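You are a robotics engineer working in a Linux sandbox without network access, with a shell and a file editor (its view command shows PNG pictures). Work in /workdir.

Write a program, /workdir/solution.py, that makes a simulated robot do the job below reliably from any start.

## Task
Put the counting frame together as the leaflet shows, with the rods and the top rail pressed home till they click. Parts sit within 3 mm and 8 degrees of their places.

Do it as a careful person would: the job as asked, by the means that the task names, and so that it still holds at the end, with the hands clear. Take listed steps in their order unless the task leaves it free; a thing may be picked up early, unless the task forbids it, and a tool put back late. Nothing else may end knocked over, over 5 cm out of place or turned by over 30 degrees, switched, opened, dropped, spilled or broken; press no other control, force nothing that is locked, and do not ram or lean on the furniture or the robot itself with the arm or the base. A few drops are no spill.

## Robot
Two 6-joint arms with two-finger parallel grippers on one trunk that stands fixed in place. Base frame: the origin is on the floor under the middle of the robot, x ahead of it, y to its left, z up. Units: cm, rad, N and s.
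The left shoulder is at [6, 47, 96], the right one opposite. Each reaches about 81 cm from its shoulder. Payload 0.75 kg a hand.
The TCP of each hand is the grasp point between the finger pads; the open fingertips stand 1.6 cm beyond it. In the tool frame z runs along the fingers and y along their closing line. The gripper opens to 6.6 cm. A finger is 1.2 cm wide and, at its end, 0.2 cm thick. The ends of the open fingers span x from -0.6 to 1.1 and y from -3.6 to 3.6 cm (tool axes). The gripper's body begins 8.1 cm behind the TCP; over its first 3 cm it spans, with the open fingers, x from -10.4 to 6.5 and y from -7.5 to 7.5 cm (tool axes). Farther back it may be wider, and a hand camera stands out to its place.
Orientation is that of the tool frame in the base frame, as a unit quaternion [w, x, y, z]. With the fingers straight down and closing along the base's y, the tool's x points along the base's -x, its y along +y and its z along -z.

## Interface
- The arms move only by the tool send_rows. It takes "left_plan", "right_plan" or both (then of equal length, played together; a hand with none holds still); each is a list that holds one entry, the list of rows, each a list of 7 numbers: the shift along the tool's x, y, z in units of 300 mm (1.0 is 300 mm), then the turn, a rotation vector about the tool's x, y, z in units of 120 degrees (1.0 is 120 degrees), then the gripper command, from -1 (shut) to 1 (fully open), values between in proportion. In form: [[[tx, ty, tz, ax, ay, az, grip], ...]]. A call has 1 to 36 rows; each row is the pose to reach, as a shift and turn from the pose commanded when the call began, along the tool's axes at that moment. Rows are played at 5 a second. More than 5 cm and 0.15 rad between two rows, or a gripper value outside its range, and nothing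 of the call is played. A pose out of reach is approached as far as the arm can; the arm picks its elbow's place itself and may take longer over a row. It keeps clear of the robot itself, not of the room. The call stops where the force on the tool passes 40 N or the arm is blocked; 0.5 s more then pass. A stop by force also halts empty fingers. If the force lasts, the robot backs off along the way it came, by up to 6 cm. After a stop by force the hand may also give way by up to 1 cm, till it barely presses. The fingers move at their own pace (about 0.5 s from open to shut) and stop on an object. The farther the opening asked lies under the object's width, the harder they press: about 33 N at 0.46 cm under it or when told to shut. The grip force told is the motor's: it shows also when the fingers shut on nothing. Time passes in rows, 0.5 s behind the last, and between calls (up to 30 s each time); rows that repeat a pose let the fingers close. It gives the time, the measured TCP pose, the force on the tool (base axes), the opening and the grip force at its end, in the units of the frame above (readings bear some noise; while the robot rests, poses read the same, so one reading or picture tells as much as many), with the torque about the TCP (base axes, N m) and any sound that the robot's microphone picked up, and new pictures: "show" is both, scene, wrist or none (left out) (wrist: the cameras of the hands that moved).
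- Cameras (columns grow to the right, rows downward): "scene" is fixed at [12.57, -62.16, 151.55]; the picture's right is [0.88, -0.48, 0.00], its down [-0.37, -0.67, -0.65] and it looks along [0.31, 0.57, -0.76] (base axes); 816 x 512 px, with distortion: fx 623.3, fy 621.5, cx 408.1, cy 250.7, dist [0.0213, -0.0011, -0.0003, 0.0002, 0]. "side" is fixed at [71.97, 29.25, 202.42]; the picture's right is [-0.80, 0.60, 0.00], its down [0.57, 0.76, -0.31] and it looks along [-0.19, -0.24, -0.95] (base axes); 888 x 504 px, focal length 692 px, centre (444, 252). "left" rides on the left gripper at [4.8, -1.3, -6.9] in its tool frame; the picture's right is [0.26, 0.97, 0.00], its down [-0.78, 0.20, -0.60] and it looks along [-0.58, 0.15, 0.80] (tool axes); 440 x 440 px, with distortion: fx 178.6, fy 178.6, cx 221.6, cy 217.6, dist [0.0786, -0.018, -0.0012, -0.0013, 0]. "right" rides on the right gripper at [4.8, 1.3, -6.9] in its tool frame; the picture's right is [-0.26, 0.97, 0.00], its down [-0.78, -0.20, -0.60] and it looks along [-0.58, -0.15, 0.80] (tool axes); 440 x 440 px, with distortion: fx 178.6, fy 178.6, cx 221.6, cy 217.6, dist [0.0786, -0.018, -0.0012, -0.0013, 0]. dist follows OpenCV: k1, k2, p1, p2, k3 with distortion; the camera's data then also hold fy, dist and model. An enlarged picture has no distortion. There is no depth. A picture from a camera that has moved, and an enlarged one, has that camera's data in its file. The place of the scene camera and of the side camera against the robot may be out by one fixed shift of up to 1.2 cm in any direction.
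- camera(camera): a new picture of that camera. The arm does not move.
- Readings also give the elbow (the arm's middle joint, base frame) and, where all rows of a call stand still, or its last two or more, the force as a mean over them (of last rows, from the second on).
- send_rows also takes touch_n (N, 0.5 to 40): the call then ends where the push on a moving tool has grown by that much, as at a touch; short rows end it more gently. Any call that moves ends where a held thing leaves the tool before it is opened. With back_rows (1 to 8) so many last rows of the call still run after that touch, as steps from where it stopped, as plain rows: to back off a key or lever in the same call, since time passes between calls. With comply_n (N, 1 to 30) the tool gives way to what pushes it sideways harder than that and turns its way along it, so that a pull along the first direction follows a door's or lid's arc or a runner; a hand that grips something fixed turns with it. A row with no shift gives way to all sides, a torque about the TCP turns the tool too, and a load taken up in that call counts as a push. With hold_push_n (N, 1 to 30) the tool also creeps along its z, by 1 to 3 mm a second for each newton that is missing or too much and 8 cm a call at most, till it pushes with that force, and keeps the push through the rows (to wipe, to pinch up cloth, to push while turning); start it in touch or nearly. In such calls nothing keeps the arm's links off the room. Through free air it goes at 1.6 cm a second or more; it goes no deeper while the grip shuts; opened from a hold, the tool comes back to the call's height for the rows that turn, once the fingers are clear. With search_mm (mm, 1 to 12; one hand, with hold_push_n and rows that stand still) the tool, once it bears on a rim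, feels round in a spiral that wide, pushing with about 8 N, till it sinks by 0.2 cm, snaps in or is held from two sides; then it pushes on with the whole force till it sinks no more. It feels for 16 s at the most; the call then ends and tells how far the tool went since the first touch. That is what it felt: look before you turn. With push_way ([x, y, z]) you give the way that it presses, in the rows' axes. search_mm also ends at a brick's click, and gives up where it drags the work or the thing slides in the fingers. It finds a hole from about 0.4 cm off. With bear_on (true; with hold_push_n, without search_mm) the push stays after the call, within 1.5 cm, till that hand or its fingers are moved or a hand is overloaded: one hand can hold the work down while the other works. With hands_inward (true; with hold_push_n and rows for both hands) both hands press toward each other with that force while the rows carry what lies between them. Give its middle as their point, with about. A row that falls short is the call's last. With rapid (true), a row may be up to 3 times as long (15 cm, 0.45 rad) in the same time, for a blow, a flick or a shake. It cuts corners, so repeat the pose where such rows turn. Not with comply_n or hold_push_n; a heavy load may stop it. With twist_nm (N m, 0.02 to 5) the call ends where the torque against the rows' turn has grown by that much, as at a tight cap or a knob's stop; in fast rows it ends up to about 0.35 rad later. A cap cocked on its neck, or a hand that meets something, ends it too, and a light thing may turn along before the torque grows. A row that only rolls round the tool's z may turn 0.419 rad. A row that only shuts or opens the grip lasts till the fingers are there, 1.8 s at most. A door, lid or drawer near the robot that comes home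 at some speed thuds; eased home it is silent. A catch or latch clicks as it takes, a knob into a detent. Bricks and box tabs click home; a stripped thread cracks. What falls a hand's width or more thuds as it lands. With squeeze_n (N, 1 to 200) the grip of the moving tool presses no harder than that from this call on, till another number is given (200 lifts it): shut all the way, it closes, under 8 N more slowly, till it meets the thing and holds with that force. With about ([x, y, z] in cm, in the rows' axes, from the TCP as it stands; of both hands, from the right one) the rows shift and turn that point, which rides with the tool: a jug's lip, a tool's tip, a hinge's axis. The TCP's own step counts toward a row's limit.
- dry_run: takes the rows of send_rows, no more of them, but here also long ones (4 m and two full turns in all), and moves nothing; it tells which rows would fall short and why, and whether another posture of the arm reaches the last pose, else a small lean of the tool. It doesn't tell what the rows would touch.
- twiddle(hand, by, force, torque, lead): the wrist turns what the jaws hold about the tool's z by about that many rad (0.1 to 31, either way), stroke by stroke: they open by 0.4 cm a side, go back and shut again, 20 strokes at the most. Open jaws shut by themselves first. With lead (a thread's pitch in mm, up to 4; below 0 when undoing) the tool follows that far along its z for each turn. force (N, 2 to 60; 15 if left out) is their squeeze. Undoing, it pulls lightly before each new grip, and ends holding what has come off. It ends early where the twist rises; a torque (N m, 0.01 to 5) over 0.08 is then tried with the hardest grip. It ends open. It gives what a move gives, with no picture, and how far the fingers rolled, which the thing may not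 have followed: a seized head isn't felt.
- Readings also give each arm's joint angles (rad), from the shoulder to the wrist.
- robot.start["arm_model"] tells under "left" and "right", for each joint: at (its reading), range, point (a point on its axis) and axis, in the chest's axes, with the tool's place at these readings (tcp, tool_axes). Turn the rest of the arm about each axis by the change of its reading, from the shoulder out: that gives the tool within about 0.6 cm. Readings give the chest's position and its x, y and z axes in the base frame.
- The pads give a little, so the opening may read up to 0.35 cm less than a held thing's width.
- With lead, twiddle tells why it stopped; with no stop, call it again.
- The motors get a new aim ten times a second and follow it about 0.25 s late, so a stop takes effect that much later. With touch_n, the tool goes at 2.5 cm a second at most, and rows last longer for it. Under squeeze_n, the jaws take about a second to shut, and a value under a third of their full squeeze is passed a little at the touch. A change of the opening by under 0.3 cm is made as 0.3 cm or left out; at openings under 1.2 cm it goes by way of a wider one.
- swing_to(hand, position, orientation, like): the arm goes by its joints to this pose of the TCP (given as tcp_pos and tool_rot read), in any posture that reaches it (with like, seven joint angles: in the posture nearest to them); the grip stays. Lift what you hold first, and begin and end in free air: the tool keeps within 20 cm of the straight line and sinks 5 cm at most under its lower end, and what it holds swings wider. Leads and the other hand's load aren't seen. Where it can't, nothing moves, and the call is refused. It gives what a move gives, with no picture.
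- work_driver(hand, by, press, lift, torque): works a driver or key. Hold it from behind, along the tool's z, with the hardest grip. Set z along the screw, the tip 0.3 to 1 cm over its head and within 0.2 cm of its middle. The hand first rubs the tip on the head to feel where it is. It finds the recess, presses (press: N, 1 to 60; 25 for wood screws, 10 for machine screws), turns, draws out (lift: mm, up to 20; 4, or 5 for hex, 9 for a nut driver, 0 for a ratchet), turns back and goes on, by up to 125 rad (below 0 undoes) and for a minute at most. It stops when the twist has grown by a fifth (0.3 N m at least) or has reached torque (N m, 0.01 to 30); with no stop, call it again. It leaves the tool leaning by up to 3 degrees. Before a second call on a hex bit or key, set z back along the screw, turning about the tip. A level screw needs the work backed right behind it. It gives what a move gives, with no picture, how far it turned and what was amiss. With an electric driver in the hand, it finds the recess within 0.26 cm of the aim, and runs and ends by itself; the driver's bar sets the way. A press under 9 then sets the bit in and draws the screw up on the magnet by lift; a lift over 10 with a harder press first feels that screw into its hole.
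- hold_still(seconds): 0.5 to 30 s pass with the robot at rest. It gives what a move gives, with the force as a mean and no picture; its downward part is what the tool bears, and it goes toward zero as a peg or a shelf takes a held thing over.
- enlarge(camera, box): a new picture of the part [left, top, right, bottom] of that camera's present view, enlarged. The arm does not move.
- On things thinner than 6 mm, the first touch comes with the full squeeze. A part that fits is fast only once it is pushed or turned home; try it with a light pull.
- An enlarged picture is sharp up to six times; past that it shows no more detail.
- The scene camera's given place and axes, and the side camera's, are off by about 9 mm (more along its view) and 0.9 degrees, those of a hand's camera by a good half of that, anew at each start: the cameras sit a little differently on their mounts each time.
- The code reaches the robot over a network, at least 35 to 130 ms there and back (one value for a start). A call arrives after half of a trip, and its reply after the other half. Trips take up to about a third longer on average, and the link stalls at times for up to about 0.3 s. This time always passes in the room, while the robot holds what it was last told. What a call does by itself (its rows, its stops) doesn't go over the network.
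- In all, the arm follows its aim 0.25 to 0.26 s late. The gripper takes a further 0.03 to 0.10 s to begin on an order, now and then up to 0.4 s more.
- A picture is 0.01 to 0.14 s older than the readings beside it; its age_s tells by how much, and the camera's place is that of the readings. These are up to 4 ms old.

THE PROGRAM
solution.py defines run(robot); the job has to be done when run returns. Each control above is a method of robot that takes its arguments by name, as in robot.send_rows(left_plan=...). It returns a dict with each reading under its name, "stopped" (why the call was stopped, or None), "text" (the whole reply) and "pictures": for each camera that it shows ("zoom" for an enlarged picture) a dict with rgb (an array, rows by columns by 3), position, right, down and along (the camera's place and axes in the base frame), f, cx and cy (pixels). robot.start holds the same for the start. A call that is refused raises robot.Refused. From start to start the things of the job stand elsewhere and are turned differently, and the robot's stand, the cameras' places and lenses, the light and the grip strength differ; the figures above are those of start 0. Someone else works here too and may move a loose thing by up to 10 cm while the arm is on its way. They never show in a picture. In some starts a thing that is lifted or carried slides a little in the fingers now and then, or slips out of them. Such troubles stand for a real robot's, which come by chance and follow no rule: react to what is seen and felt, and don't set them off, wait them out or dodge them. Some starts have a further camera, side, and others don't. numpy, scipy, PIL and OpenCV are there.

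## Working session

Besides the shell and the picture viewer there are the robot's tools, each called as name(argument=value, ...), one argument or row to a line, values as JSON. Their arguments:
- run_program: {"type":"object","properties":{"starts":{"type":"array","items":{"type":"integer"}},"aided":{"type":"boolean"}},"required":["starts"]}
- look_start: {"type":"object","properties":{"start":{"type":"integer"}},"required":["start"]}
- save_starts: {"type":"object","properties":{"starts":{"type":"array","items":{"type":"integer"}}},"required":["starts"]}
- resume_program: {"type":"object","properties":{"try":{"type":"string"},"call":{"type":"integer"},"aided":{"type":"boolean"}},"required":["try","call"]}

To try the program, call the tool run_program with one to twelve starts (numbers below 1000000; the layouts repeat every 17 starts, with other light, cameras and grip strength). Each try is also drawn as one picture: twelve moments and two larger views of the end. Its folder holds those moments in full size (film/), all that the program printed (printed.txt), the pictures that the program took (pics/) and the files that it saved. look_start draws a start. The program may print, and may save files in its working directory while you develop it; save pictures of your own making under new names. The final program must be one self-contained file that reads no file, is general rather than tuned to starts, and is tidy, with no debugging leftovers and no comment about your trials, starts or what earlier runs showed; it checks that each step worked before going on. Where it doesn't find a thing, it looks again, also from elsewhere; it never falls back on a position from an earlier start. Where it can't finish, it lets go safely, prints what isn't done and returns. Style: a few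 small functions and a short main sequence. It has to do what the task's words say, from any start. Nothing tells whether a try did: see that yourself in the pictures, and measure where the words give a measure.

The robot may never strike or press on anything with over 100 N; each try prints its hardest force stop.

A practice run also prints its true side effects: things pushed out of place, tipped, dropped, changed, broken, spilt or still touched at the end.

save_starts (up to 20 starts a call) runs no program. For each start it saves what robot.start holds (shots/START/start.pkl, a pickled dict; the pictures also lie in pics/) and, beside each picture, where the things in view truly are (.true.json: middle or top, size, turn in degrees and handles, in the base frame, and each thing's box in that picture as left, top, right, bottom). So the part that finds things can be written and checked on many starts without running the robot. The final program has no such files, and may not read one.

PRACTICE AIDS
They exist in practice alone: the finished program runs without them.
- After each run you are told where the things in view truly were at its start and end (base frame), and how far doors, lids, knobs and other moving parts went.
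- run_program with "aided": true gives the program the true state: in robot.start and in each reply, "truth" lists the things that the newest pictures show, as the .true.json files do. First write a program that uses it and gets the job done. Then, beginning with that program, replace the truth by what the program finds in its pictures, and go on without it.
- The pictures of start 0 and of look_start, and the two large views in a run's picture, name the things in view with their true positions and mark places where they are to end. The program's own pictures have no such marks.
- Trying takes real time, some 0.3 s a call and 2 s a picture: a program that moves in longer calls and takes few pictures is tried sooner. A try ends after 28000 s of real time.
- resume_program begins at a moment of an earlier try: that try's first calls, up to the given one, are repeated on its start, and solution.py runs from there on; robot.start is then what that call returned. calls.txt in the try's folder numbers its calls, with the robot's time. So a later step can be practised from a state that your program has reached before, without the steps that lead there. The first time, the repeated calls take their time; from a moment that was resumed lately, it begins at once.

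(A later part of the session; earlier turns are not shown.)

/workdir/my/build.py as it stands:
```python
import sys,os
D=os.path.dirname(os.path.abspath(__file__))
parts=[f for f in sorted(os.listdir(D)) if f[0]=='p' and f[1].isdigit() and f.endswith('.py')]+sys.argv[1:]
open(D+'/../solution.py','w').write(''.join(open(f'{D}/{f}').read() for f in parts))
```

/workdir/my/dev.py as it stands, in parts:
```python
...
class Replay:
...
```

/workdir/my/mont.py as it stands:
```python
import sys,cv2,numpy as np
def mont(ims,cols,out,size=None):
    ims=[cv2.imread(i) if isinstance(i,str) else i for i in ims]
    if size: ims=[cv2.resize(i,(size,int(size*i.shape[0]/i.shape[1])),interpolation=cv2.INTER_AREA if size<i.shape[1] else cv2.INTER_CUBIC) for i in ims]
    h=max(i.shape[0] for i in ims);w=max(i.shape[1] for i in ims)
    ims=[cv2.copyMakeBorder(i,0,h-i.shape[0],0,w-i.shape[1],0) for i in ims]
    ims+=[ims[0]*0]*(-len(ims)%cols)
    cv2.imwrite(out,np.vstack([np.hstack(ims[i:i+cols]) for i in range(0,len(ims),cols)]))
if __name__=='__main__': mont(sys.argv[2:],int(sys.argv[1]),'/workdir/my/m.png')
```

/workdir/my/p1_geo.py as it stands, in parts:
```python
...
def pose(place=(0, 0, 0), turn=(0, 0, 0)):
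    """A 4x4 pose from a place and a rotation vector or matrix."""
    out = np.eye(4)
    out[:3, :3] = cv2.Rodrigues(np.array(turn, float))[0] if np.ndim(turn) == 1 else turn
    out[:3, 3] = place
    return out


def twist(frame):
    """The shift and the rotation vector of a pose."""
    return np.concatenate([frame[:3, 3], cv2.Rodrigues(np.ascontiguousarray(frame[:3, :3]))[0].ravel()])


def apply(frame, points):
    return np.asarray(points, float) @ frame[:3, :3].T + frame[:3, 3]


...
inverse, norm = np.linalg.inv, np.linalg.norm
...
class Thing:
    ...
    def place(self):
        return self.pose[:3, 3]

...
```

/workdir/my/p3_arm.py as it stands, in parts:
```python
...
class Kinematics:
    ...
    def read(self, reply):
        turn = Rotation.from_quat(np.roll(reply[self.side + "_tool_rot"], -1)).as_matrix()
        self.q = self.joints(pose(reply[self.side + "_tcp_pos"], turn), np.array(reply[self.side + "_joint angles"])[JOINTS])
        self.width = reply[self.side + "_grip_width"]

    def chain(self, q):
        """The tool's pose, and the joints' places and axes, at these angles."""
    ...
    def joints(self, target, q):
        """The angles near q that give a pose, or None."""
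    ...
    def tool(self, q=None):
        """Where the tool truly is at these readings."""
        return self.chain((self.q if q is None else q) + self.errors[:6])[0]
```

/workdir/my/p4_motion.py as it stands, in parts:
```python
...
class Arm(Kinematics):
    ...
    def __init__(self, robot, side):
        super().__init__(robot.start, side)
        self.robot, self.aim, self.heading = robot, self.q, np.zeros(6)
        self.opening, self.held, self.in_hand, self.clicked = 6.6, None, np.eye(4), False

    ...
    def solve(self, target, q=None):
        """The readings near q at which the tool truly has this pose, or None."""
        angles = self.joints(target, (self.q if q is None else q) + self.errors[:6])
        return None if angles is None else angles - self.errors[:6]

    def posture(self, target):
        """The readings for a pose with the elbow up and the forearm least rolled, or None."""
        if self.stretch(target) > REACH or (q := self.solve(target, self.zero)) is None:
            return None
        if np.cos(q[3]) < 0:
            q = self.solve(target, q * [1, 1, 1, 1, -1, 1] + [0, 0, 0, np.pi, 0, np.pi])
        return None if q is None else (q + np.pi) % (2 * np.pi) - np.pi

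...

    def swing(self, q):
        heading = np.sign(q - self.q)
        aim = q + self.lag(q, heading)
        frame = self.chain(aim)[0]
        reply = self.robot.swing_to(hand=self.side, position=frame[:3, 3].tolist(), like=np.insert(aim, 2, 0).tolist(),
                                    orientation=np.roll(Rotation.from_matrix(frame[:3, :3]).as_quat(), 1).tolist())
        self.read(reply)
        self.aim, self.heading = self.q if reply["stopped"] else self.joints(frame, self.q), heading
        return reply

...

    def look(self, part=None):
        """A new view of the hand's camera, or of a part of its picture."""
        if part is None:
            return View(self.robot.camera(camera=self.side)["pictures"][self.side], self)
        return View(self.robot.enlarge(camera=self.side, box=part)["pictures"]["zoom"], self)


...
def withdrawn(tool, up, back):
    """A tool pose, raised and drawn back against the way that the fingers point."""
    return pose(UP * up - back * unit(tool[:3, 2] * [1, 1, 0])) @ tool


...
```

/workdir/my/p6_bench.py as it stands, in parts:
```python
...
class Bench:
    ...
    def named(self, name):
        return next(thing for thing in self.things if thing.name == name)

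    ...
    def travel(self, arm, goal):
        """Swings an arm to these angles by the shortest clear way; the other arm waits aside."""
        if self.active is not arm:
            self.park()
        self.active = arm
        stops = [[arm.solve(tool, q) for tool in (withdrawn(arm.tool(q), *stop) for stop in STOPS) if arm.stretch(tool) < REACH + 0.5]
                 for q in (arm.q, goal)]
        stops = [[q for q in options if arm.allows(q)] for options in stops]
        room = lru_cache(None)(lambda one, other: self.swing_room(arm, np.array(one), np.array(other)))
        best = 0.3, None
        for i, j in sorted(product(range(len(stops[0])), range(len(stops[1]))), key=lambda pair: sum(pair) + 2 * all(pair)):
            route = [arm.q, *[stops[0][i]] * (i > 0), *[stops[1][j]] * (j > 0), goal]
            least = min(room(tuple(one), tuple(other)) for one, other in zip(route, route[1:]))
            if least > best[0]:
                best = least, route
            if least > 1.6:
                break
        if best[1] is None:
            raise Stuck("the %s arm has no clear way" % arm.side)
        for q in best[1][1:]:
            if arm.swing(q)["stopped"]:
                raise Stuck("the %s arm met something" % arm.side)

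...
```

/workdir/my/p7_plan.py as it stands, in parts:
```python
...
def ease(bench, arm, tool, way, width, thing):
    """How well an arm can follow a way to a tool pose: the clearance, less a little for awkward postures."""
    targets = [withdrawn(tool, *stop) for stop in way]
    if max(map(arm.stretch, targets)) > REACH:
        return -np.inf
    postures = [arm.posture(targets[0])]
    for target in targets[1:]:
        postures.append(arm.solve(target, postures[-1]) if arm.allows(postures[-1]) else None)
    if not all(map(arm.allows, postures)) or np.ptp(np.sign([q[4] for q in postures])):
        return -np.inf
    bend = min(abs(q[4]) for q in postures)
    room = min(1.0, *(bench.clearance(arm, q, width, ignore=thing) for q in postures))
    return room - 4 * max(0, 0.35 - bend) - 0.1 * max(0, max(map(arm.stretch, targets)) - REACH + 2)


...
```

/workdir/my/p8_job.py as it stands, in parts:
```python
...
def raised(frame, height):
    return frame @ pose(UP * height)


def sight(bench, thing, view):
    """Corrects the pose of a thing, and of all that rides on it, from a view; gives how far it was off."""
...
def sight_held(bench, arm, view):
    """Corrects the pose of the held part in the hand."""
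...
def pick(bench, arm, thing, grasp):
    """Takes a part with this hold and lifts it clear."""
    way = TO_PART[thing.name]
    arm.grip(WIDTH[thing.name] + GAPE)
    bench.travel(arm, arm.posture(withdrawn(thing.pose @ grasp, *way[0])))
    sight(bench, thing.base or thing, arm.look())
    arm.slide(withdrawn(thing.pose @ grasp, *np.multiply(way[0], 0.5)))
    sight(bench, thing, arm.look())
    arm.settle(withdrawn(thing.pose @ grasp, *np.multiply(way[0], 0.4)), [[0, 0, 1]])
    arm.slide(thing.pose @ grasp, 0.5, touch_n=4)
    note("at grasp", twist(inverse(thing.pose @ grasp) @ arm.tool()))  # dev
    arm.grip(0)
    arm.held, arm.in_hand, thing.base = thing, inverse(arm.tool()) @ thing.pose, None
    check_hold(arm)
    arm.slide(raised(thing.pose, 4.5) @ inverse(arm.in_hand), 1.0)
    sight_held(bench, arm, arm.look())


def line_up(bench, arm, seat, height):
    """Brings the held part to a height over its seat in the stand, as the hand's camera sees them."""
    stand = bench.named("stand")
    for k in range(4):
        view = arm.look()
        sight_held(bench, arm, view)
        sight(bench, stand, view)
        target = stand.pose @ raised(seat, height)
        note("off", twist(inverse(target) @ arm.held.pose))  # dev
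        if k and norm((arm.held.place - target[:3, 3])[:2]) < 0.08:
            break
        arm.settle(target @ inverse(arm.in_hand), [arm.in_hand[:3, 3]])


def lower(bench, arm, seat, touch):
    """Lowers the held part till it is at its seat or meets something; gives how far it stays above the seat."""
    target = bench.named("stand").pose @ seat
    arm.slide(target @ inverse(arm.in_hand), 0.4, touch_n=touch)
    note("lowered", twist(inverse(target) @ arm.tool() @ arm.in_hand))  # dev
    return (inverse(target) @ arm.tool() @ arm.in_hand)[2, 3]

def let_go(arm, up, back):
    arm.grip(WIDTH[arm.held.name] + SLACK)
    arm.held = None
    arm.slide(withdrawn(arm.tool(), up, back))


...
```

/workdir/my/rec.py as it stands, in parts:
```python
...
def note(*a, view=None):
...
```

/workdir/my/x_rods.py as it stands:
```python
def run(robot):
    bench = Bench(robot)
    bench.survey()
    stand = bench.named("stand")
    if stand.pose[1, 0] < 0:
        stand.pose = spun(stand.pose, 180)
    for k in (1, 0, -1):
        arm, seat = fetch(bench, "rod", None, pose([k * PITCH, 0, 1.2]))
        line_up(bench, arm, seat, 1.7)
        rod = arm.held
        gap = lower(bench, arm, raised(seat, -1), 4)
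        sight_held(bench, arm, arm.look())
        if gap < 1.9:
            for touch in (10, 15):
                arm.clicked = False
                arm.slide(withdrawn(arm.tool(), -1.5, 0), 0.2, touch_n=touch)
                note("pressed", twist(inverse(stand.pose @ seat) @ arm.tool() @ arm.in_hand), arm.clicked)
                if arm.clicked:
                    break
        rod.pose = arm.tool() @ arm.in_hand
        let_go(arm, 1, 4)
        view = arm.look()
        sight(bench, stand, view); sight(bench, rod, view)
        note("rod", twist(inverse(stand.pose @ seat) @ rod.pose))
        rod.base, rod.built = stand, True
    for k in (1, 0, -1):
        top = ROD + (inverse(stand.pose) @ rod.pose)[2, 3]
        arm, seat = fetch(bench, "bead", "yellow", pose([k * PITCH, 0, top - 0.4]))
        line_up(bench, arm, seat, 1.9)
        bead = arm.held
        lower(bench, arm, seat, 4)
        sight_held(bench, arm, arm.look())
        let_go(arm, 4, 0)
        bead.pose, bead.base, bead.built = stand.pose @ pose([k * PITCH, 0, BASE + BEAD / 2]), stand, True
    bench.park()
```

```bash
cd /workdir; cat runs/009_start0/log.txt
```

```text
[1] POSE ((50, -12, 95), 75, 45) [ 0.49  0.43  1.54  0.84  0.77 -1.32] [-1.  1.  1.  1. -1. -1.]
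[2] iter [ 0.05 -0.01 -0.11]   -4.8   -4.2    6.5 lag   -2.8   -6.5    4.6    8.7   -6.9    2.0
[3] iter [-0.06 -0.06  0.07]    0.5    3.8   -7.0 lag   -3.1   -2.1    0.1   10.2   -4.6   -6.8
[4] iter [ 0.12  0.03 -0.02]    2.1   -0.3    2.4 lag   -1.4   -6.7    6.0    7.3   -7.9   -2.7
[5] iter [ 0.04 -0.07 -0.01]   -2.5   -0.4    0.5 lag   -2.0   -2.4    1.4   14.0   -6.2   -8.1
[6] creep 0.5 [ 0.05 -0.12 -0.1 ] lag   -0.3   -2.6   -3.0    5.9   -3.2   -0.3
[7] creep 0.5 [ 0.04 -0.14 -0.15] lag   -1.0   -2.7   -3.0   10.7   -2.7   -5.2
[8] creep 1 [ 0.01 -0.15 -0.2 ] lag   -0.4   -2.9   -5.0    6.7   -2.7   -1.4
[9] creep 2 [ 0.02 -0.16 -0.3 ] lag   -0.1   -5.1   -4.4    7.2   -3.4   -1.2
[10] creep 4 [ 0.03 -0.21 -0.38] lag   -0.1   -5.4   -5.4   10.5   -1.8   -5.3
[11] creep 8 [ 0.03 -0.24 -0.55] lag    0.9   -8.3   -6.3    7.9   -2.3   -3.0
[12] creep 16 [ 0.03 -0.28 -0.7 ] lag    1.4   -9.2  -10.1    4.7    1.6   -0.5
[13] depth 0 [ 0.01  0.06 -0.06]    4.7   -0.6    2.5 lag   -2.4   -4.5   -0.5    0.5   -4.1    3.5 [3. 1. 5.]
[14] depth 0.4 [-0.   -0.12 -0.02]    2.1   -0.3    2.4 lag    0.3   -1.3   -3.0    4.1   -6.7    2.6 [1. 1. 6.]
[15] depth 0.8 [ 0.12 -0.07  0.  ]    6.4   -1.6    0.6 lag    1.1   -3.9   -0.3   -2.0   -5.1    6.5 [3. 1. 4.]
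[16] depth 1.6 [ 0.08 -0.    0.02]    3.9   -0.2   -2.2 lag   -1.7   -3.2    0.7    4.2   -3.6   -3.2 [2. 0. 6.]
[18] continue 0 0.4 [ 0.12 -0.04 -0.01] lag    0.2   -5.3    3.3    3.9   -7.6   -3.1 [2. 0. 5.]
[19] continue 0 0.8 [ 0.1  -0.05  0.  ] lag   -0.5   -3.9    1.9    6.2   -6.0   -4.6 [2. 0. 5.]
[20] continue 0 1.6 [ 0.09 -0.09 -0.03] lag    0.9   -3.4   -1.3   -0.3   -5.1    2.4 [2. 0. 5.]
[23] continue 2 0.4 [ 0.01  0.08 -0.02] lag   -4.8   -3.7    2.4   12.2   -3.6   -5.6 [1. 1. 5.]
[24] continue 2 0.8 [0.02 0.06 0.03] lag   -3.7   -2.5    0.7    7.3   -3.0   -2.6 [2. 1. 5.]
[25] continue 2 1.6 [0.08 0.02 0.02] lag   -3.0   -3.1    2.0    9.7   -2.8   -3.6 [2. 1. 6.]
[26] POSE ((50, -12, 95), 10, 40) [ 0.81  0.41  1.53 -0.62  0.71  1.01] [ 1.  1.  1. -1. -1.  1.]
[27] iter [-0.05 -0.   -0.05]    2.5    4.1   -0.9 lag    3.6   -2.7    0.3  -10.2   -4.7    5.3
[28] iter [-0.06  0.05  0.03]   -3.9   -2.8    0.8 lag    0.4   -2.7    0.5   -3.6   -7.8    1.3
[29] iter [ 0.04 -0.06  0.01]    3.6   -0.3   -2.7 lag    2.1   -1.6   -1.4   -3.6   -5.1   -2.0
[30] iter [ 0.02  0.01 -0.09]    4.8   -0.2   -0.2 lag    1.6   -3.0   -2.8   -3.3   -0.9   -2.5
[31] creep 0.5 [ 0.01 -0.   -0.14] lag    1.9   -2.9   -4.7   -2.8    1.3   -1.5
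[32] creep 0.5 [-0.   -0.02 -0.17] lag    2.0   -2.6   -6.2   -2.0    2.4   -2.4
[33] creep 1 [-0.03 -0.04 -0.25] lag    2.1   -2.3   -9.6   -0.6    5.4   -2.8
[34] creep 2 [-0.05 -0.03 -0.33] lag    1.2   -4.4   -8.1   -0.3    2.4   -5.2
[35] creep 4 [-0.06 -0.07 -0.39] lag    1.0   -4.7   -9.6    2.4    2.1   -7.4
[36] creep 8 [-0.1  -0.07 -0.51] lag    0.5   -6.4  -10.0    1.3    1.1   -5.3
[37] creep 16 [-0.1  -0.02 -0.7 ] lag   -1.1  -11.7   -7.1    3.8   -2.0   -8.1
[38] depth 0 [ 0.04 -0.05 -0.04]    4.4   -2.1   -4.7 lag    1.3   -2.3   -3.0    1.7   -3.4   -9.4 [2. 3. 6.]
[39] depth 0.4 [ 0.07 -0.02  0.1 ]   -1.5   -0.7   -0.4 lag    1.2   -3.0    4.4   -4.7  -11.3    4.9 [2. 1. 6.]
[40] depth 0.8 [ 0.04 -0.03  0.03]    2.4   -3.0    1.1 lag    1.6   -1.0   -2.8   -0.3   -2.4   -1.3 [1. 2. 5.]
[41] depth 1.6 [ 0.08 -0.03  0.06]    0.9    1.4   -1.5 lag    2.3   -3.2    4.1   -8.5   -9.9    6.0 [3. 2. 5.]
[43] STOP stopped in row 2 (right hand): the force on the tool changed by as much as was asked; the commanded pose now lies on the row's lin
[43] continue 0 0.4 [-0.12 -0.14 -0.04] lag    0.2   -1.7    1.3  -11.2  -19.1    5.5 [-5. -7. -3.]
[44] STOP stopped in row 2 (right hand): the force on the tool changed by as much as was asked; the commanded pose now lies on the row's lin
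[44] continue 0 0.8 [-0.16 -0.13  0.33] lag    0.3    1.1    7.7  -23.4  -28.9   28.9 [-2. -1. -0.]
[45] STOP stopped in row 2 (right hand): the force on the tool changed by as much as was asked; the commanded pose now lies on the row's lin
[45] continue 0 1.6 [-0.19 -0.13  1.07] lag   -0.2    2.5    7.6  -24.1  -30.1   29.6 [-4. -5. -3.]
[48] continue 2 0.4 [-0.02 -0.    1.25] lag   -0.7   11.1   23.4  -27.1  -41.9   33.5 [-1. -0.  5.]
[49] STOP stopped in row 2 (right hand): the force on the tool changed by as much as was asked; the commanded pose now lies on the row's lin
[49] continue 2 0.8 [-0.09 -0.11  1.49] lag   -0.6    6.5   12.1  -17.6  -33.1   23.4 [-6. -8. -3.]
[50] STOP stopped in row 2 (right hand): the force on the tool changed by as much as was asked; the commanded pose now lies on the row's lin
[50] continue 2 1.6 [-0.26 -0.02  2.14] lag    0.0   15.6   26.6  -55.2  -53.7   69.2 [-7. -7. -4.]
[51] POSE ((48, -22, 90), 35, 40) [ 0.51  0.23  2.01  0.3   0.22 -0.37] [-1.  1.  1.  1. -1. -1.]
[52] iter [ 0.01 -0.04  0.01]   -1.2   -0.2   -1.4 lag   -2.9   -2.5    1.0   12.8   -5.4  -11.9
[53] iter [-0.04  0.09  0.08]   -2.5   -0.6    2.2 lag   -5.9   -1.2    2.9   28.7   -8.5  -26.8
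[54] iter [-0.03  0.02  0.05]    4.7   -0.3    0.3 lag   -5.0    0.5    0.8    7.1   -6.9   -7.1
[55] iter [ 0.01 -0.09  0.02]    1.8   -1.2   -2.8 lag   -4.1    0.5    0.1   23.8   -5.6  -23.2
[56] creep 0.5 [-0.   -0.1  -0.02] lag   -4.0    0.0   -0.9   21.5   -4.3  -20.7
[57] creep 0.5 [-0.01 -0.14 -0.05] lag   -3.1   -0.2   -0.5   21.8   -7.1  -21.2
[58] creep 1 [-0.02 -0.17 -0.1 ] lag   -2.5   -0.6   -2.0   17.5   -5.4  -16.4
[59] creep 2 [-0.07 -0.21 -0.17] lag   -3.0   -0.7   -3.6   26.1   -5.4  -24.5
[60] creep 4 [-0.09 -0.22 -0.28] lag   -3.0   -2.4   -5.6   20.8   -1.8  -19.2
[61] creep 8 [-0.09 -0.27 -0.38] lag   -2.0   -4.2   -5.9   20.3   -2.0  -20.4
[62] creep 16 [-0.12 -0.28 -0.53] lag   -2.0   -6.8   -7.3   15.0   -0.1  -15.1
[63] depth 0 [ 0.1  -0.11  0.02]   -0.2    2.8   -1.1 lag   -1.8   -2.0    6.3   23.5  -14.4  -20.5 [1. 1. 6.]
[64] depth 0.4 [ 0.07 -0.04  0.03]    5.5   -2.7    0.7 lag   -2.2   -1.1    1.1   -7.6   -4.0   10.3 [2. 1. 5.]
[65] depth 0.8 [ 0.08  0.04 -0.02]    1.6    3.4   -0.5 lag   -4.6   -4.3    7.9   21.8  -13.3  -21.7 [2. 1. 7.]
[66] depth 1.6 [ 0.07 -0.11  0.06]    4.2   -2.4   -2.3 lag   -2.1    0.4    0.5    1.8   -5.1   -0.3 [ 2. -0.  5.]
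[68] continue 0 0.4 [-0.01 -0.09 -0.01] lag   -3.0    0.2   -1.0    6.2   -5.2   -3.9 [2. 2. 6.]
[69] continue 0 0.8 [ 0.04 -0.08 -0.04] lag   -2.4   -2.0    2.1    5.4   -8.3   -2.9 [2. 2. 6.]
[70] continue 0 1.6 [ 0.09 -0.09  0.06] lag   -2.0   -0.5    3.0    7.4   -8.4   -6.2 [3. 1. 6.]
[73] continue 2 0.4 [ 0.13 -0.18  0.02] lag   -0.6   -1.4    4.2   22.2  -10.6  -21.6 [2. 0. 6.]
[74] continue 2 0.8 [ 0.06 -0.2  -0.02] lag   -1.0   -0.4    0.9   19.4   -8.3  -19.0 [ 3. -0.  7.]
[75] continue 2 1.6 [ 0.09 -0.22 -0.03] lag   -0.2   -1.1    1.5   15.0   -8.6  -14.0 [2. 0. 5.]
```

```bash
cd /workdir/my; python - <<'E'
from dev import *
R=Replay('009_start0')
for i in (41,42,43,46,47):
    n,k,r=R.log[i];print(i+1,{a:np.round(np.array(b[0])[-1]*[30,30,30,2094,2094,2094,1],2) if 'plan' in a else b for a,b in k.items()},r['time_s'],r['right_tcp_pos'],r['right_wrist_force'],r['right_joint angles'],r['text'].split('\n')[-1][:600] if i==42 else '')
print([k for k in r])
for i in range(3,13): print(R.log[i][2]['right_joint angles'],R.log[i][2]['right_tool_rot'],R.log[i][2]['right_tcp_pos'])
E
```

```text
42 {'right_plan': array([-1.04, -0.  , -1.22,  0.3 , -0.32,  0.08,  1.  ])} 121.2 [49.93, -12.05, 94.78] [-3.4, -4.9, 1.8] [0.808, 0.41, 0.0, 1.536, -0.625, 0.705, 1.018] 
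43 {'right_plan': array([ 0.26,  0.  ,  0.3 , -0.08,  0.08, -0.02,  1.  ]), 'touch_n': 3} 122.4 [49.88, -12.14, 94.56] [-5.3, -7.0, -2.6] [0.808, 0.414, 0.0, 1.536, -0.623, 0.71, 1.016] stopped in row 2 (right hand): the force on the tool changed by as much as was asked; the commanded pose now lies on the row's line, as far along as the tool got
44 {'right_plan': array([ 0.26,  0.  ,  0.3 , -0.08,  0.08, -0.02,  1.  ]), 'touch_n': 3} 123.4 [49.84, -12.13, 94.53] [-1.6, -1.0, -0.4] [0.808, 0.414, 0.0, 1.536, -0.62, 0.712, 1.004] 
47 {'seconds': 2} 128.9 [49.95, -11.97, 96.28] [0.5, 0.4, 4.5] [0.808, 0.394, 0.0, 1.51, -0.6, 0.738, 0.981] 
48 {'right_plan': array([ 0.26,  0.  ,  0.3 , -0.08,  0.08, -0.02,  1.  ]), 'touch_n': 3} 129.8 [49.98, -12.0, 95.85] [-0.7, -0.3, 5.2] [0.808, 0.4, 0.0, 1.515, -0.607, 0.731, 0.99] 
['stopped', 'text', 'time_s', 'left_tcp_pos', 'left_tool_rot', 'left_wrist_force', 'left_wrist_torque', 'left_grip_width', 'left_grip_force', 'left_joint angles', 'left_elbow', 'right_tcp_pos', 'right_tool_rot', 'right_wrist_force', 'right_wrist_torque', 'right_grip_width', 'right_grip_force', 'right_joint angles', 'right_elbow', "right joints allow a turn about the tool's z of", 'chest position', 'chest axes', 'pictures']
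[0.485, 0.438, 0.0, 1.529, 0.841, 0.775, -1.328] [0.304, -0.563, 0.732, 0.234] [50.12, -11.97, 94.98]
[0.485, 0.433, 0.0, 1.534, 0.834, 0.771, -1.323] [0.303, -0.563, 0.733, 0.232] [50.04, -12.07, 94.99]
[0.485, 0.433, 0.0, 1.538, 0.84, 0.77, -1.328] [0.304, -0.562, 0.733, 0.233] [50.05, -12.12, 94.9]
[0.485, 0.433, 0.0, 1.539, 0.84, 0.77, -1.328] [0.303, -0.562, 0.734, 0.232] [50.04, -12.14, 94.85]
[0.485, 0.435, 0.0, 1.539, 0.84, 0.77, -1.328] [0.303, -0.562, 0.734, 0.233] [50.01, -12.15, 94.8]
[0.483, 0.435, 0.0, 1.541, 0.84, 0.768, -1.328] [0.302, -0.562, 0.734, 0.233] [50.02, -12.16, 94.7]
[0.483, 0.436, 0.0, 1.543, 0.84, 0.768, -1.328] [0.301, -0.561, 0.735, 0.232] [50.03, -12.21, 94.62]
[0.483, 0.438, 0.0, 1.543, 0.84, 0.766, -1.328] [0.3, -0.561, 0.736, 0.233] [50.03, -12.24, 94.45]
[0.483, 0.44, 0.0, 1.545, 0.841, 0.766, -1.328] [0.3, -0.56, 0.737, 0.233] [50.03, -12.28, 94.3]
[0.487, 0.435, 0.0, 1.536, 0.846, 0.77, -1.333] [0.305, -0.563, 0.732, 0.235] [50.01, -11.94, 94.94]
```

```bash
cd /workdir/my
python - <<'E'
s=open('p4_motion.py').read()
s=s.replace("self.robot, self.aim, self.heading = robot, self.q, np.zeros(6)","self.robot, self.aim, self.goal, self.heading, self.trim = robot, self.q, self.q, np.ones(6), 0.0")
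a=s.index('    def swing(self');b=s.index('    def look(self')
s=s[:a]+'''    def swing(self, goal):
        self.heading, self.trim = np.where(goal > self.q, 1, -1), 0.0
        aim = goal + self.lag(goal, self.heading)
        frame = self.chain(aim)[0]
        return self.arrive(self.robot.swing_to(
            hand=self.side, position=frame[:3, 3].tolist(), like=np.insert(aim, 2, 0).tolist(),
            orientation=np.roll(Rotation.from_matrix(frame[:3, :3]).as_quat(), 1).tolist()), aim, goal)

    def arrive(self, reply, aim, goal):
        """Takes in a move's reply; tells whether it ran to its end."""
        self.read(reply)
        self.aim, self.goal = (self.q, self.q) if reply["stopped"] else (aim, goal)
        self.clicked = self.clicked or "click" in reply["text"]
        return not reply["stopped"]

    def follow(self, goals):
        """Leads the joints through these angles; where one turns back, its slack is taken up first."""
        aims = [self.aim]
        for last, goal in zip([self.goal, *goals], goals):
            turning = (goal - last) * self.heading < -3e-4
            self.heading = np.where(turning, -self.heading, self.heading)
            lag = self.lag(goal, self.heading) + self.trim
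            aims += [last + lag] * int(turning[1:3].any()) + [goal + lag]
        back = inverse(self.chain(self.aim)[0])
        steps = np.array([twist(back @ self.chain(aim)[0]) for aim in aims[1:]])
        rows = np.c_[steps[:, :3] / 30, steps[:, 3:] / np.radians(120), np.full(len(steps), self.opening / 3.3 - 1)]
        return self.arrive(self.robot.send_rows(**{self.side + "_plan": [rows.tolist()]}), aims[-1], goals[-1])

    def line(self, target, step):
        """The joints' angles along a straight line to a pose."""
        start, goals = self.tool(self.goal), [self.goal]
        change = twist(inverse(start) @ target)
        for share in np.linspace(0, 1, int(max(norm(change[:3]) / step, norm(change[3:]) / 0.06)) + 2)[1:]:
            goals.append(self.solve(start @ pose(*np.split(change * share, 2)), goals[-1]))
        return goals[1:]

    def slide(self, target, step=1.5):
        return self.follow(self.line(target, step))

    def grip(self, opening):
        self.opening = opening
        self.follow([self.goal] * 2)

    def come_down(self, target, point, within):
        """Comes down on a pose, the same way each time, till a point that rides with the tool is truly in place."""
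        for _ in range(5):
            goals = self.line(withdrawn(target, 1, 0), 1.5)
            goal = self.solve(target, goals[-1])
            start = goals[-1] - 0.008 * np.sign(goal - goals[-1])
            self.follow([*goals, start, start, *np.linspace(start, goal, 5)[1:]])
            miss = apply(self.tool(), point) - apply(target, point)
            note("come_down", miss)  # dev
            if norm(miss[:2]) < within and abs(miss[2]) < 0.15:
                break
            self.trim = self.trim + 0.7 * (goal - self.q)

'''+s[b:]
open('p4_motion.py','w').write(s)
s=open('p6_bench.py').read()
s=s.replace('if arm.swing(q)["stopped"]:','if not arm.swing(q):')
open('p6_bench.py','w').write(s)
s=open('p8_job.py').read()
a=s.index('    arm.slide(withdrawn(thing.pose @ grasp, *np');b=s.index('    note("at grasp')
s=s[:a]+'''    arm.come_down(withdrawn(thing.pose @ grasp, *np.multiply(way[0], 0.5)), [0, 0, 1], 0.25)
    sight(bench, thing, arm.look())
    arm.slide(thing.pose @ grasp, 0.6)
'''+s[b:]
a=s.index('def line_up');b=s.index('def let_go')
s=s[:a]+'''def line_up(bench, arm, seat, height):
    """Brings the held part to a height over its seat in the stand, as the hand's camera sees them."""
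    stand = bench.named("stand")
    for extra in (0.5, 0):
        view = arm.look()
        sight_held(bench, arm, view)
        sight(bench, stand, view)
        arm.come_down(stand.pose @ raised(seat, height + extra) @ inverse(arm.in_hand), arm.in_hand[:3, 3], 0.1 + extra)


def lower(bench, arm, seat, height):
    """Lowers the held part to a height over its seat; gives by how much it stays above that."""
    target = bench.named("stand").pose @ raised(seat, height)
    arm.slide(target @ inverse(arm.in_hand), 0.3)
    note("lowered", height, twist(inverse(target) @ arm.tool() @ arm.in_hand), REC.log[-1][2][arm.side + "_wrist_force"])  # dev
    return (inverse(target) @ arm.tool() @ arm.in_hand)[2, 3]


'''+s[b:]
open('p8_job.py','w').write(s)
s=open('x_rods.py').read()
a=s.index('        line_up(bench, arm, seat, 1.7)');b=s.index('        rod.pose = arm.tool()')
s=s[:a]+'''        line_up(bench, arm, seat, 1.6)
        rod = arm.held
        arm.clicked = False
        for h in np.arange(0.8, -2.5, -0.3):
            if lower(bench, arm, seat, h) > 1.0 or arm.clicked or REC.log[-1][2]["stopped"]:
                break
        sight_held(bench, arm, arm.look())
'''+s[b:]
s=s.replace("line_up(bench, arm, seat, 1.9)","line_up(bench, arm, seat, 1.65)").replace("        lower(bench, arm, seat, 4)\n","        lower(bench, arm, seat, 0.8); lower(bench, arm, seat, 0)\n")
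open('x_rods.py','w').write(s)
E
python build.py x_rods.py rec.py
```

```text
(no output)
```

run_program(
  starts=[10],
)

```text
start 10: the program ran to its end; ended at 54 s after 41 calls; force stops 0; side effects: soroban rod2 is still touched; picture: runs/010_start10/film.png
truly, at the start (base frame, cm): counting frame stand middle [48.5, -15.8, 81.6], turned -92.0 degrees; yellow counting bead middle [50.3, 14.3, 73.9], turned -46.0 degrees; yellow counting bead middle [29.9, -29.9, 73.9], turned 133.0 degrees; yellow counting bead middle [49.9, -1.8, 73.9], turned 11.0 degrees; yellow counting bead middle [42.5, 15.4, 73.9], turned -131.0 degrees; red counting bead middle [56.4, 9.7, 73.9], turned 174.0 degrees; yellow counting bead middle [39.9, -39.2, 73.9], turned 38.0 degrees; yellow counting bead middle [35.7, 8.0, 73.9], turned -158.0 degrees; yellow counting bead middle [28.2, -2.3, 73.9], turned 178.0 degrees; green counting bead middle [50.4, -46.2, 73.9], turned -16.0 degrees; red counting bead middle [39.6, -32.7, 73.9], turned -4.0 degrees; yellow counting bead middle [49.0, 7.9, 73.9], turned 104.0 degrees; yellow counting bead middle [35.8, 0.0, 73.9], turned 107.0 degrees; yellow counting bead middle [42.9, -47.1, 73.9], turned -97.0 degrees; yellow counting bead middle [31.5, -45.7, 73.9], turned 59.0 degrees; red counting bead middle [43.0, 0.9, 73.9], turned -12.0 degrees
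truly, at the end (base frame, cm): counting frame stand middle [48.5, -15.8, 81.6], turned -92.0 degrees; yellow counting bead middle [50.3, 14.3, 73.9], turned -46.0 degrees; yellow counting bead middle [29.9, -29.9, 73.9], turned 133.0 degrees; yellow counting bead middle [49.9, -1.8, 73.9], turned 11.0 degrees; yellow counting bead middle [42.5, 15.4, 73.9], turned -131.0 degrees; red counting bead middle [56.4, 9.7, 73.9], turned 174.0 degrees; yellow counting bead middle [39.9, -39.2, 73.9], turned 38.0 degrees; yellow counting bead middle [35.7, 8.0, 73.9], turned -158.0 degrees; yellow counting bead middle [28.2, -2.3, 73.9], turned 178.0 degrees; green counting bead middle [50.4, -46.2, 73.9], turned -16.0 degrees; red counting bead middle [39.6, -32.7, 73.9], turned -4.0 degrees; yellow counting bead middle [49.0, 7.9, 73.9], turned 104.0 degrees; yellow counting bead middle [35.8, 0.0, 73.9], turned 107.0 degrees; yellow counting bead middle [42.9, -47.1, 73.9], turned -97.0 degrees; yellow counting bead middle [31.5, -45.7, 73.9], turned 59.0 degrees; red counting bead middle [43.0, 0.9, 73.9], turned -12.0 degrees
~~~~~~~~~~~~^
        hand=self.side, position=frame[:3, 3].tolist(), like=np.insert(aim, 2, 0).tolist(),
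        ^^^^^^^^^^^^^^^^^^^^^^^^^^^^^^^^^^^^^^^^^^^^^^^^^^^^^^^^^^^^^^^^^^^^^^^^^^^^^^^^^^^
        orientation=np.roll(Rotation.from_matrix(frame[:3, :3]).as_quat(), 1).tolist()), aim, goal)
        ^^^^^^^^^^^^^^^^^^^^^^^^^^^^^^^^^^^^^^^^^^^^^^^^^^^^^^^^^^^^^^^^^^^^^^^^^^^^^^^
  File "solution.py", line 1037, in call
    r = getattr(s._r, name)(**kw)
           ~~~~~~~~~~~~^^
Refused: it found no way there; nothing moved
```

```bash
cd /workdir; cat runs/010_start10/log.txt
```

```text
[30] plan rod 0.98
[33] sight holder 0.34 [ 0.    0.05 -0.1 ] v1
[34] come_down [ 0.04 -0.07  0.05]
[35] sight rod 0.6 [0.07 0.04 0.04] v2
[36] at grasp [-0.16 -0.26 -0.13  0.01 -0.   -0.  ]
[39] held rod 0.44 [ 0.36 -0.2  -0.18 -0.02 -0.02  0.01] 0.65 v3
[41] REFUSED swing_to it found no way there; nothing moved
[41] Traceback (most recent call last):
  File "solution.py", line 1054, in run
    _run(rec)
    ~~~~^^^^^
  File "solution.py", line 985, in run
    arm, seat = fetch(bench, "rod", None, pose([k * PITCH, 0, 1.2]))
                ~~~~~^^^^^^^^^^^^^^^^^^^^^^^^^^^^^^^^^^^^^^^^^^^^^^^
  File "solution.py", line 974, in fetch
    bench.travel(arm, arm.posture(withdrawn(end @ inverse(arm.in_hand), *TO_PLACE[name][0])))
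    ~~~~~~~~~~~~^^^^^^^^^^^^^^^^^^^^^^^^^^^^^^^^^^^^^^^^^^^^^^^^^^^^^^^^^^^^^^^^^^^^^^^^^^^^^
  File "solution.py", line 771, in travel
    if not arm.swing(q):
           ~~~~~~~~~^^^
  File "solution.py", line 419, in swing
    return self.arrive(self.robot.swing_to(
                       ~~~~~~~~~~~~~~~~~~~^
        hand=self.side, position=frame[:3, 3].tolist(), like=np.insert(aim, 2, 0).tolist(),
        ^^^^^^^^^^^^^^^^^^^^^^^^^^^^^^^^^^^^^^^^^^^^^^^^^^^^^^^^^^^^^^^^^^^^^^^^^^^^^^^^^^^
        orientation=np.roll(Rotation.from_matrix(frame[:3, :3]).as_quat(), 1).tolist()), aim, goal)
        ^^^^^^^^^^^^^^^^^^^^^^^^^^^^^^^^^^^^^^^^^^^^^^^^^^^^^^^^^^^^^^^^^^^^^^^^^^^^^^^
  File "solution.py", line 1037, in call
    r = getattr(s._r, name)(**kw)
           ~~~~~~~~~~~~^^
Refused: it found no way there; nothing moved
```

```bash
cd /workdir/my; python t_move.py 010_start10 30 42; python - <<'E'
from dev import *
R=Replay('010_start10')
for i in (35,36,37,39,40):
    n,k,r=R.log[i]
    print(i+1,n,{a:np.round(b,2) for a,b in k.items() if a in('position','like')}, r if isinstance(r,str) else (r['time_s'],r['right_tcp_pos'],r['right_joint angles'],r['right_grip_width'],r['right_grip_force']))
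E
python mont.py 2 ../runs/010_start10/v/00[23].jpg
```

```text
31 se da   -0.0    0.0   -0.0    0.0   -0.0   -0.0 | dq    0.8   -6.2    5.5   -1.1   -0.8    3.4 | lag    2.6  -23.4   -2.5   -7.4    1.2    3.7 [6. 9. 0.] 
32 sw da -967.4  292.1  282.7 2219.5 -679.8 -3420.7 | dq -960.8  271.6  279.5 2218.3 -676.5 -3427.0 | lag   -4.0   -2.9    0.7   -6.2   -2.1   10.0 [2. 0. 5.] 
34 se da   41.1   55.5  -58.2   21.9  -22.9    9.2 | dq   40.3   53.9  -56.3   25.6  -23.8    5.0 | lag   -3.1   -1.3   -1.3   -9.9   -1.2   14.2 [ 2. -0.  4.] 
36 se da   44.8   52.5  -85.2  -28.2  -23.6   60.5 | dq   34.3   51.5  -74.5  -41.7  -20.3   74.2 | lag    7.4   -0.3  -12.0    3.6   -4.5    0.4 [-8. -1.  2.] 
37 se da    0.0    0.0   -0.0   -0.0   -0.0    0.0 | dq    5.1    1.6   -1.5    3.5   -7.4   -0.4 | lag    2.2   -1.9  -10.5    0.2    2.9    0.8 [-7. -1.  2.] 
38 se da  -10.1 -153.3  -33.5 -349.0   38.0  372.2 | dq   -5.6 -118.3  -31.8 -344.3   40.1  365.8 | lag   -2.2  -36.9  -12.1   -4.5    0.8    7.2 [-0.  2. -7.] 
40 sw da   -0.8 -123.7  -82.9 -334.4  114.8  371.6 | dq   -1.8 -128.1  -78.3 -327.6  112.0  362.8 | lag   -1.2  -32.5  -16.7  -11.3    3.6   16.0 [ 1.  0. -7.] 
36 send_rows {} (49.3, [49.75, -39.35, 85.39], [-0.003, 0.269, 0.0, 2.199, 1.545, 0.4, -1.93], 2.42, 0.0)
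37 send_rows {} (50.5, [49.81, -39.26, 85.34], [0.002, 0.271, 0.0, 2.197, 1.543, 0.396, -1.927], 0.65, 33.1)
38 send_rows {} (52.2, [49.71, -39.34, 89.83], [-0.005, 0.152, 0.0, 2.166, 1.204, 0.435, -1.569], 0.65, 33.3)
40 swing_to {'position': array([ 50.02, -39.39,  97.87]), 'like': array([-0.01, -0.01,  0.  ,  2.07,  0.86,  0.55, -1.18])} (54.4, [49.65, -39.3, 95.91], [-0.005, 0.024, 0.0, 2.087, 0.874, 0.546, -1.201], 0.65, 33.0)
41 swing_to {'position': array([ 41.95, -13.73,  91.1 ]), 'like': array([ 0.91,  0.27,  0.  ,  1.89, -0.81,  0.58,  1.3 ])} it found no way there; nothing moved
```

View /workdir/my/m.png

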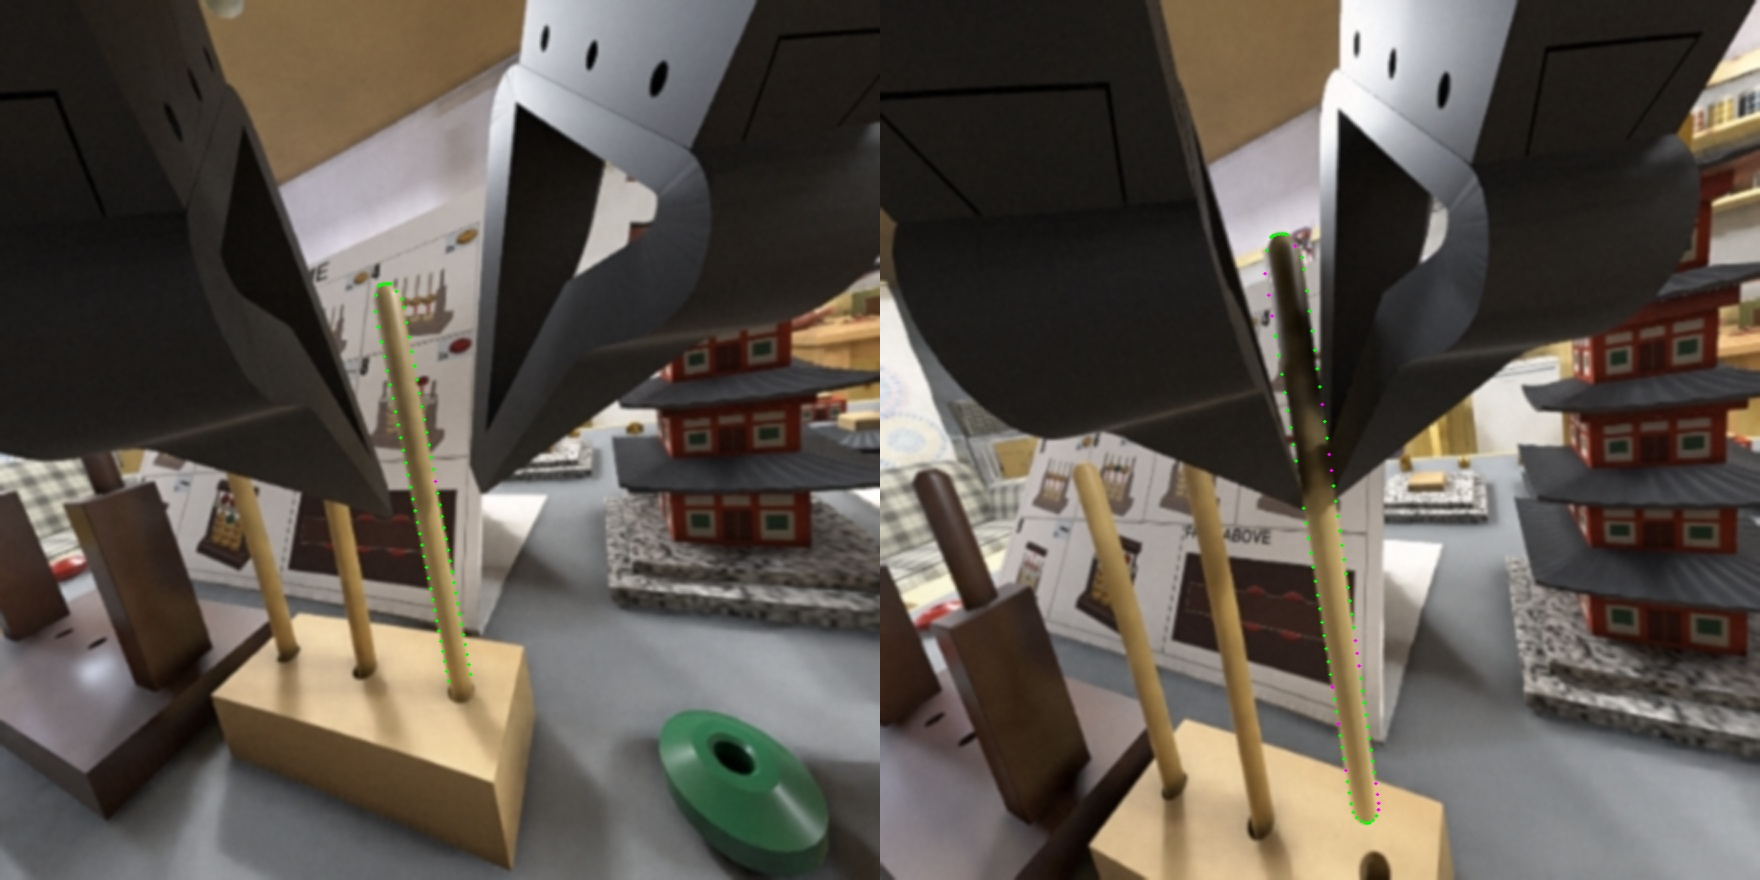

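```bash
cd /workdir/my
python - <<'E'
s=open('p4_motion.py').read()
s=s.replace('''        """The readings for a pose with the elbow up and the forearm least rolled, or None."""''','''        """The readings for a pose with the elbow up and the wrist bent the usual way, or None."""''')
s=s.replace("if np.cos(q[3]) < 0:","if np.sin(q[4]) < 0:")
a=s.index('    def swing(self');b=s.index('    def arrive(self')
s=s[:a]+'''    def fix_aim(self):
        """Commands the present pose outright, since rows only count from the last command."""
        frame = self.chain(self.q + self.lag(self.q, -np.ones(6)) * [0, 1, 1, 0, 0, 0])[0]
        reply = self.robot.swing_to(hand=self.side, position=frame[:3, 3].tolist(), like=np.insert(self.q, 2, 0).tolist(),
                                    orientation=np.roll(Rotation.from_matrix(frame[:3, :3]).as_quat(), 1).tolist())
        self.heading, self.adrift = -np.ones(6), False
        self.arrive(reply, self.joints(frame, self.q), self.q)

    def swing(self, goal):
        """Moves all joints evenly to these angles; tells whether they got there."""
        if self.adrift:
            self.fix_aim()
        frames = [self.chain(q)[0] for q in np.linspace(self.goal, goal, 21)]
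        steps = np.array([twist(inverse(one) @ other) for one, other in zip(frames, frames[1:])])
        count = 20 * max(norm(steps[:, :3], axis=1).max() / 3.2, norm(steps[:, 3:], axis=1).max() / 0.11)
        goals, self.trim = np.linspace(self.goal, goal, int(max(count, abs(goal - self.goal).max() / 0.2)) + 2)[1:], 0.0
        return all(self.follow(goals[k:k + 34]) for k in range(0, len(goals), 34))

'''+s[b:]
s=s.replace('''        self.clicked = self.clicked or "click" in reply["text"]
''','''        self.clicked, self.adrift = self.clicked or "click" in reply["text"], self.adrift or bool(reply["stopped"])
''').replace("self.opening, self.held, self.in_hand, self.clicked = 6.6, None, np.eye(4), False","self.opening, self.held, self.in_hand, self.clicked, self.adrift = 6.6, None, np.eye(4), False, True")
open('p4_motion.py','w').write(s)
s=open('p7_plan.py').read()
s=s.replace(" or np.ptp(np.sign([q[4] for q in postures]))","").replace("min(abs(q[4]) for q in postures)","min(q[4] for q in postures)")
open('p7_plan.py','w').write(s)
s=open('p8_job.py').read()
s=s.replace("thing, inverse(arm.tool()) @ thing.pose, None","thing, inverse(grasp), None").replace("arm.slide(raised(thing.pose, 4.5) @ inverse(arm.in_hand), 1.0)","arm.slide(raised(thing.pose, 4.5) @ grasp, 1.0)")
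open('p8_job.py','w').write(s)
E
python build.py x_rods.py rec.py
```

```text
(no output)
```

run_program(
  starts=[10],
)

```text
start 10: the program ran to its end; ended at 194 s after 123 calls; force stops 0; side effects: soroban bead23 is still touched; picture: runs/011_start10/film.png
truly, at the start (base frame, cm): counting frame stand middle [48.5, -15.8, 81.6], turned -92.0 degrees; yellow counting bead middle [50.3, 14.3, 73.9], turned -46.0 degrees; yellow counting bead middle [29.9, -29.9, 73.9], turned 133.0 degrees; yellow counting bead middle [49.9, -1.8, 73.9], turned 11.0 degrees; yellow counting bead middle [42.5, 15.4, 73.9], turned -131.0 degrees; red counting bead middle [56.4, 9.7, 73.9], turned 174.0 degrees; yellow counting bead middle [39.9, -39.2, 73.9], turned 38.0 degrees; yellow counting bead middle [35.7, 8.0, 73.9], turned -158.0 degrees; yellow counting bead middle [28.2, -2.3, 73.9], turned 178.0 degrees; green counting bead middle [50.4, -46.2, 73.9], turned -16.0 degrees; red counting bead middle [39.6, -32.7, 73.9], turned -4.0 degrees; yellow counting bead middle [49.0, 7.9, 73.9], turned 104.0 degrees; yellow counting bead middle [35.8, 0.0, 73.9], turned 107.0 degrees; yellow counting bead middle [42.9, -47.1, 73.9], turned -97.0 degrees; yellow counting bead middle [31.5, -45.7, 73.9], turned 59.0 degrees; red counting bead middle [43.0, 0.9, 73.9], turned -12.0 degrees
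truly, at the end (base frame, cm): counting frame stand middle [48.5, -15.8, 81.6], turned -92.0 degrees; yellow counting bead middle [50.3, 14.3, 73.9], turned -46.0 degrees; yellow counting bead middle [29.9, -29.9, 73.9], turned 133.0 degrees; yellow counting bead middle [49.9, -1.8, 73.9], turned 11.0 degrees; yellow counting bead middle [42.5, 15.4, 73.9], turned -131.0 degrees; red counting bead middle [56.4, 9.7, 73.9], turned 174.0 degrees; yellow counting bead middle [39.9, -39.2, 73.9], turned 38.0 degrees; yellow counting bead middle [35.7, 8.0, 73.9], turned -158.0 degrees; yellow counting bead middle [28.2, -2.3, 73.9], turned 178.0 degrees; green counting bead middle [50.4, -46.2, 73.9], turned -16.0 degrees; red counting bead middle [39.6, -32.7, 73.9], turned -4.0 degrees; yellow counting bead middle [49.0, 7.9, 73.9], turned 104.0 degrees; yellow counting bead middle [35.8, 0.0, 73.9], turned 107.0 degrees; yellow counting bead middle [42.9, -47.1, 73.9], turned -97.0 degrees; yellow counting bead middle [48.7, -12.0, 93.8], turned -149.0 degrees; red counting bead middle [43.0, 0.9, 73.9], turned -12.0 degrees
Traceback (most recent call last):
  File "solution.py", line 1064, in run
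    _run(rec)
    ~~~~^^^^^
  File "solution.py", line 1012, in run
    line_up(bench, arm, seat, 1.65)
    ~~~~~~~^^^^^^^^^^^^^^^^^^^^^^^^
  File "solution.py", line 957, in line_up
    sight_held(bench, arm, view)
    ~~~~~~~~~~^^^^^^^^^^^^^^^^^^
  File "solution.py", line 931, in sight_held
    raise Missed("the %s has shifted in the fingers" % thing.name)
<run_path>.Missed: the bead has shifted in the fingers
```

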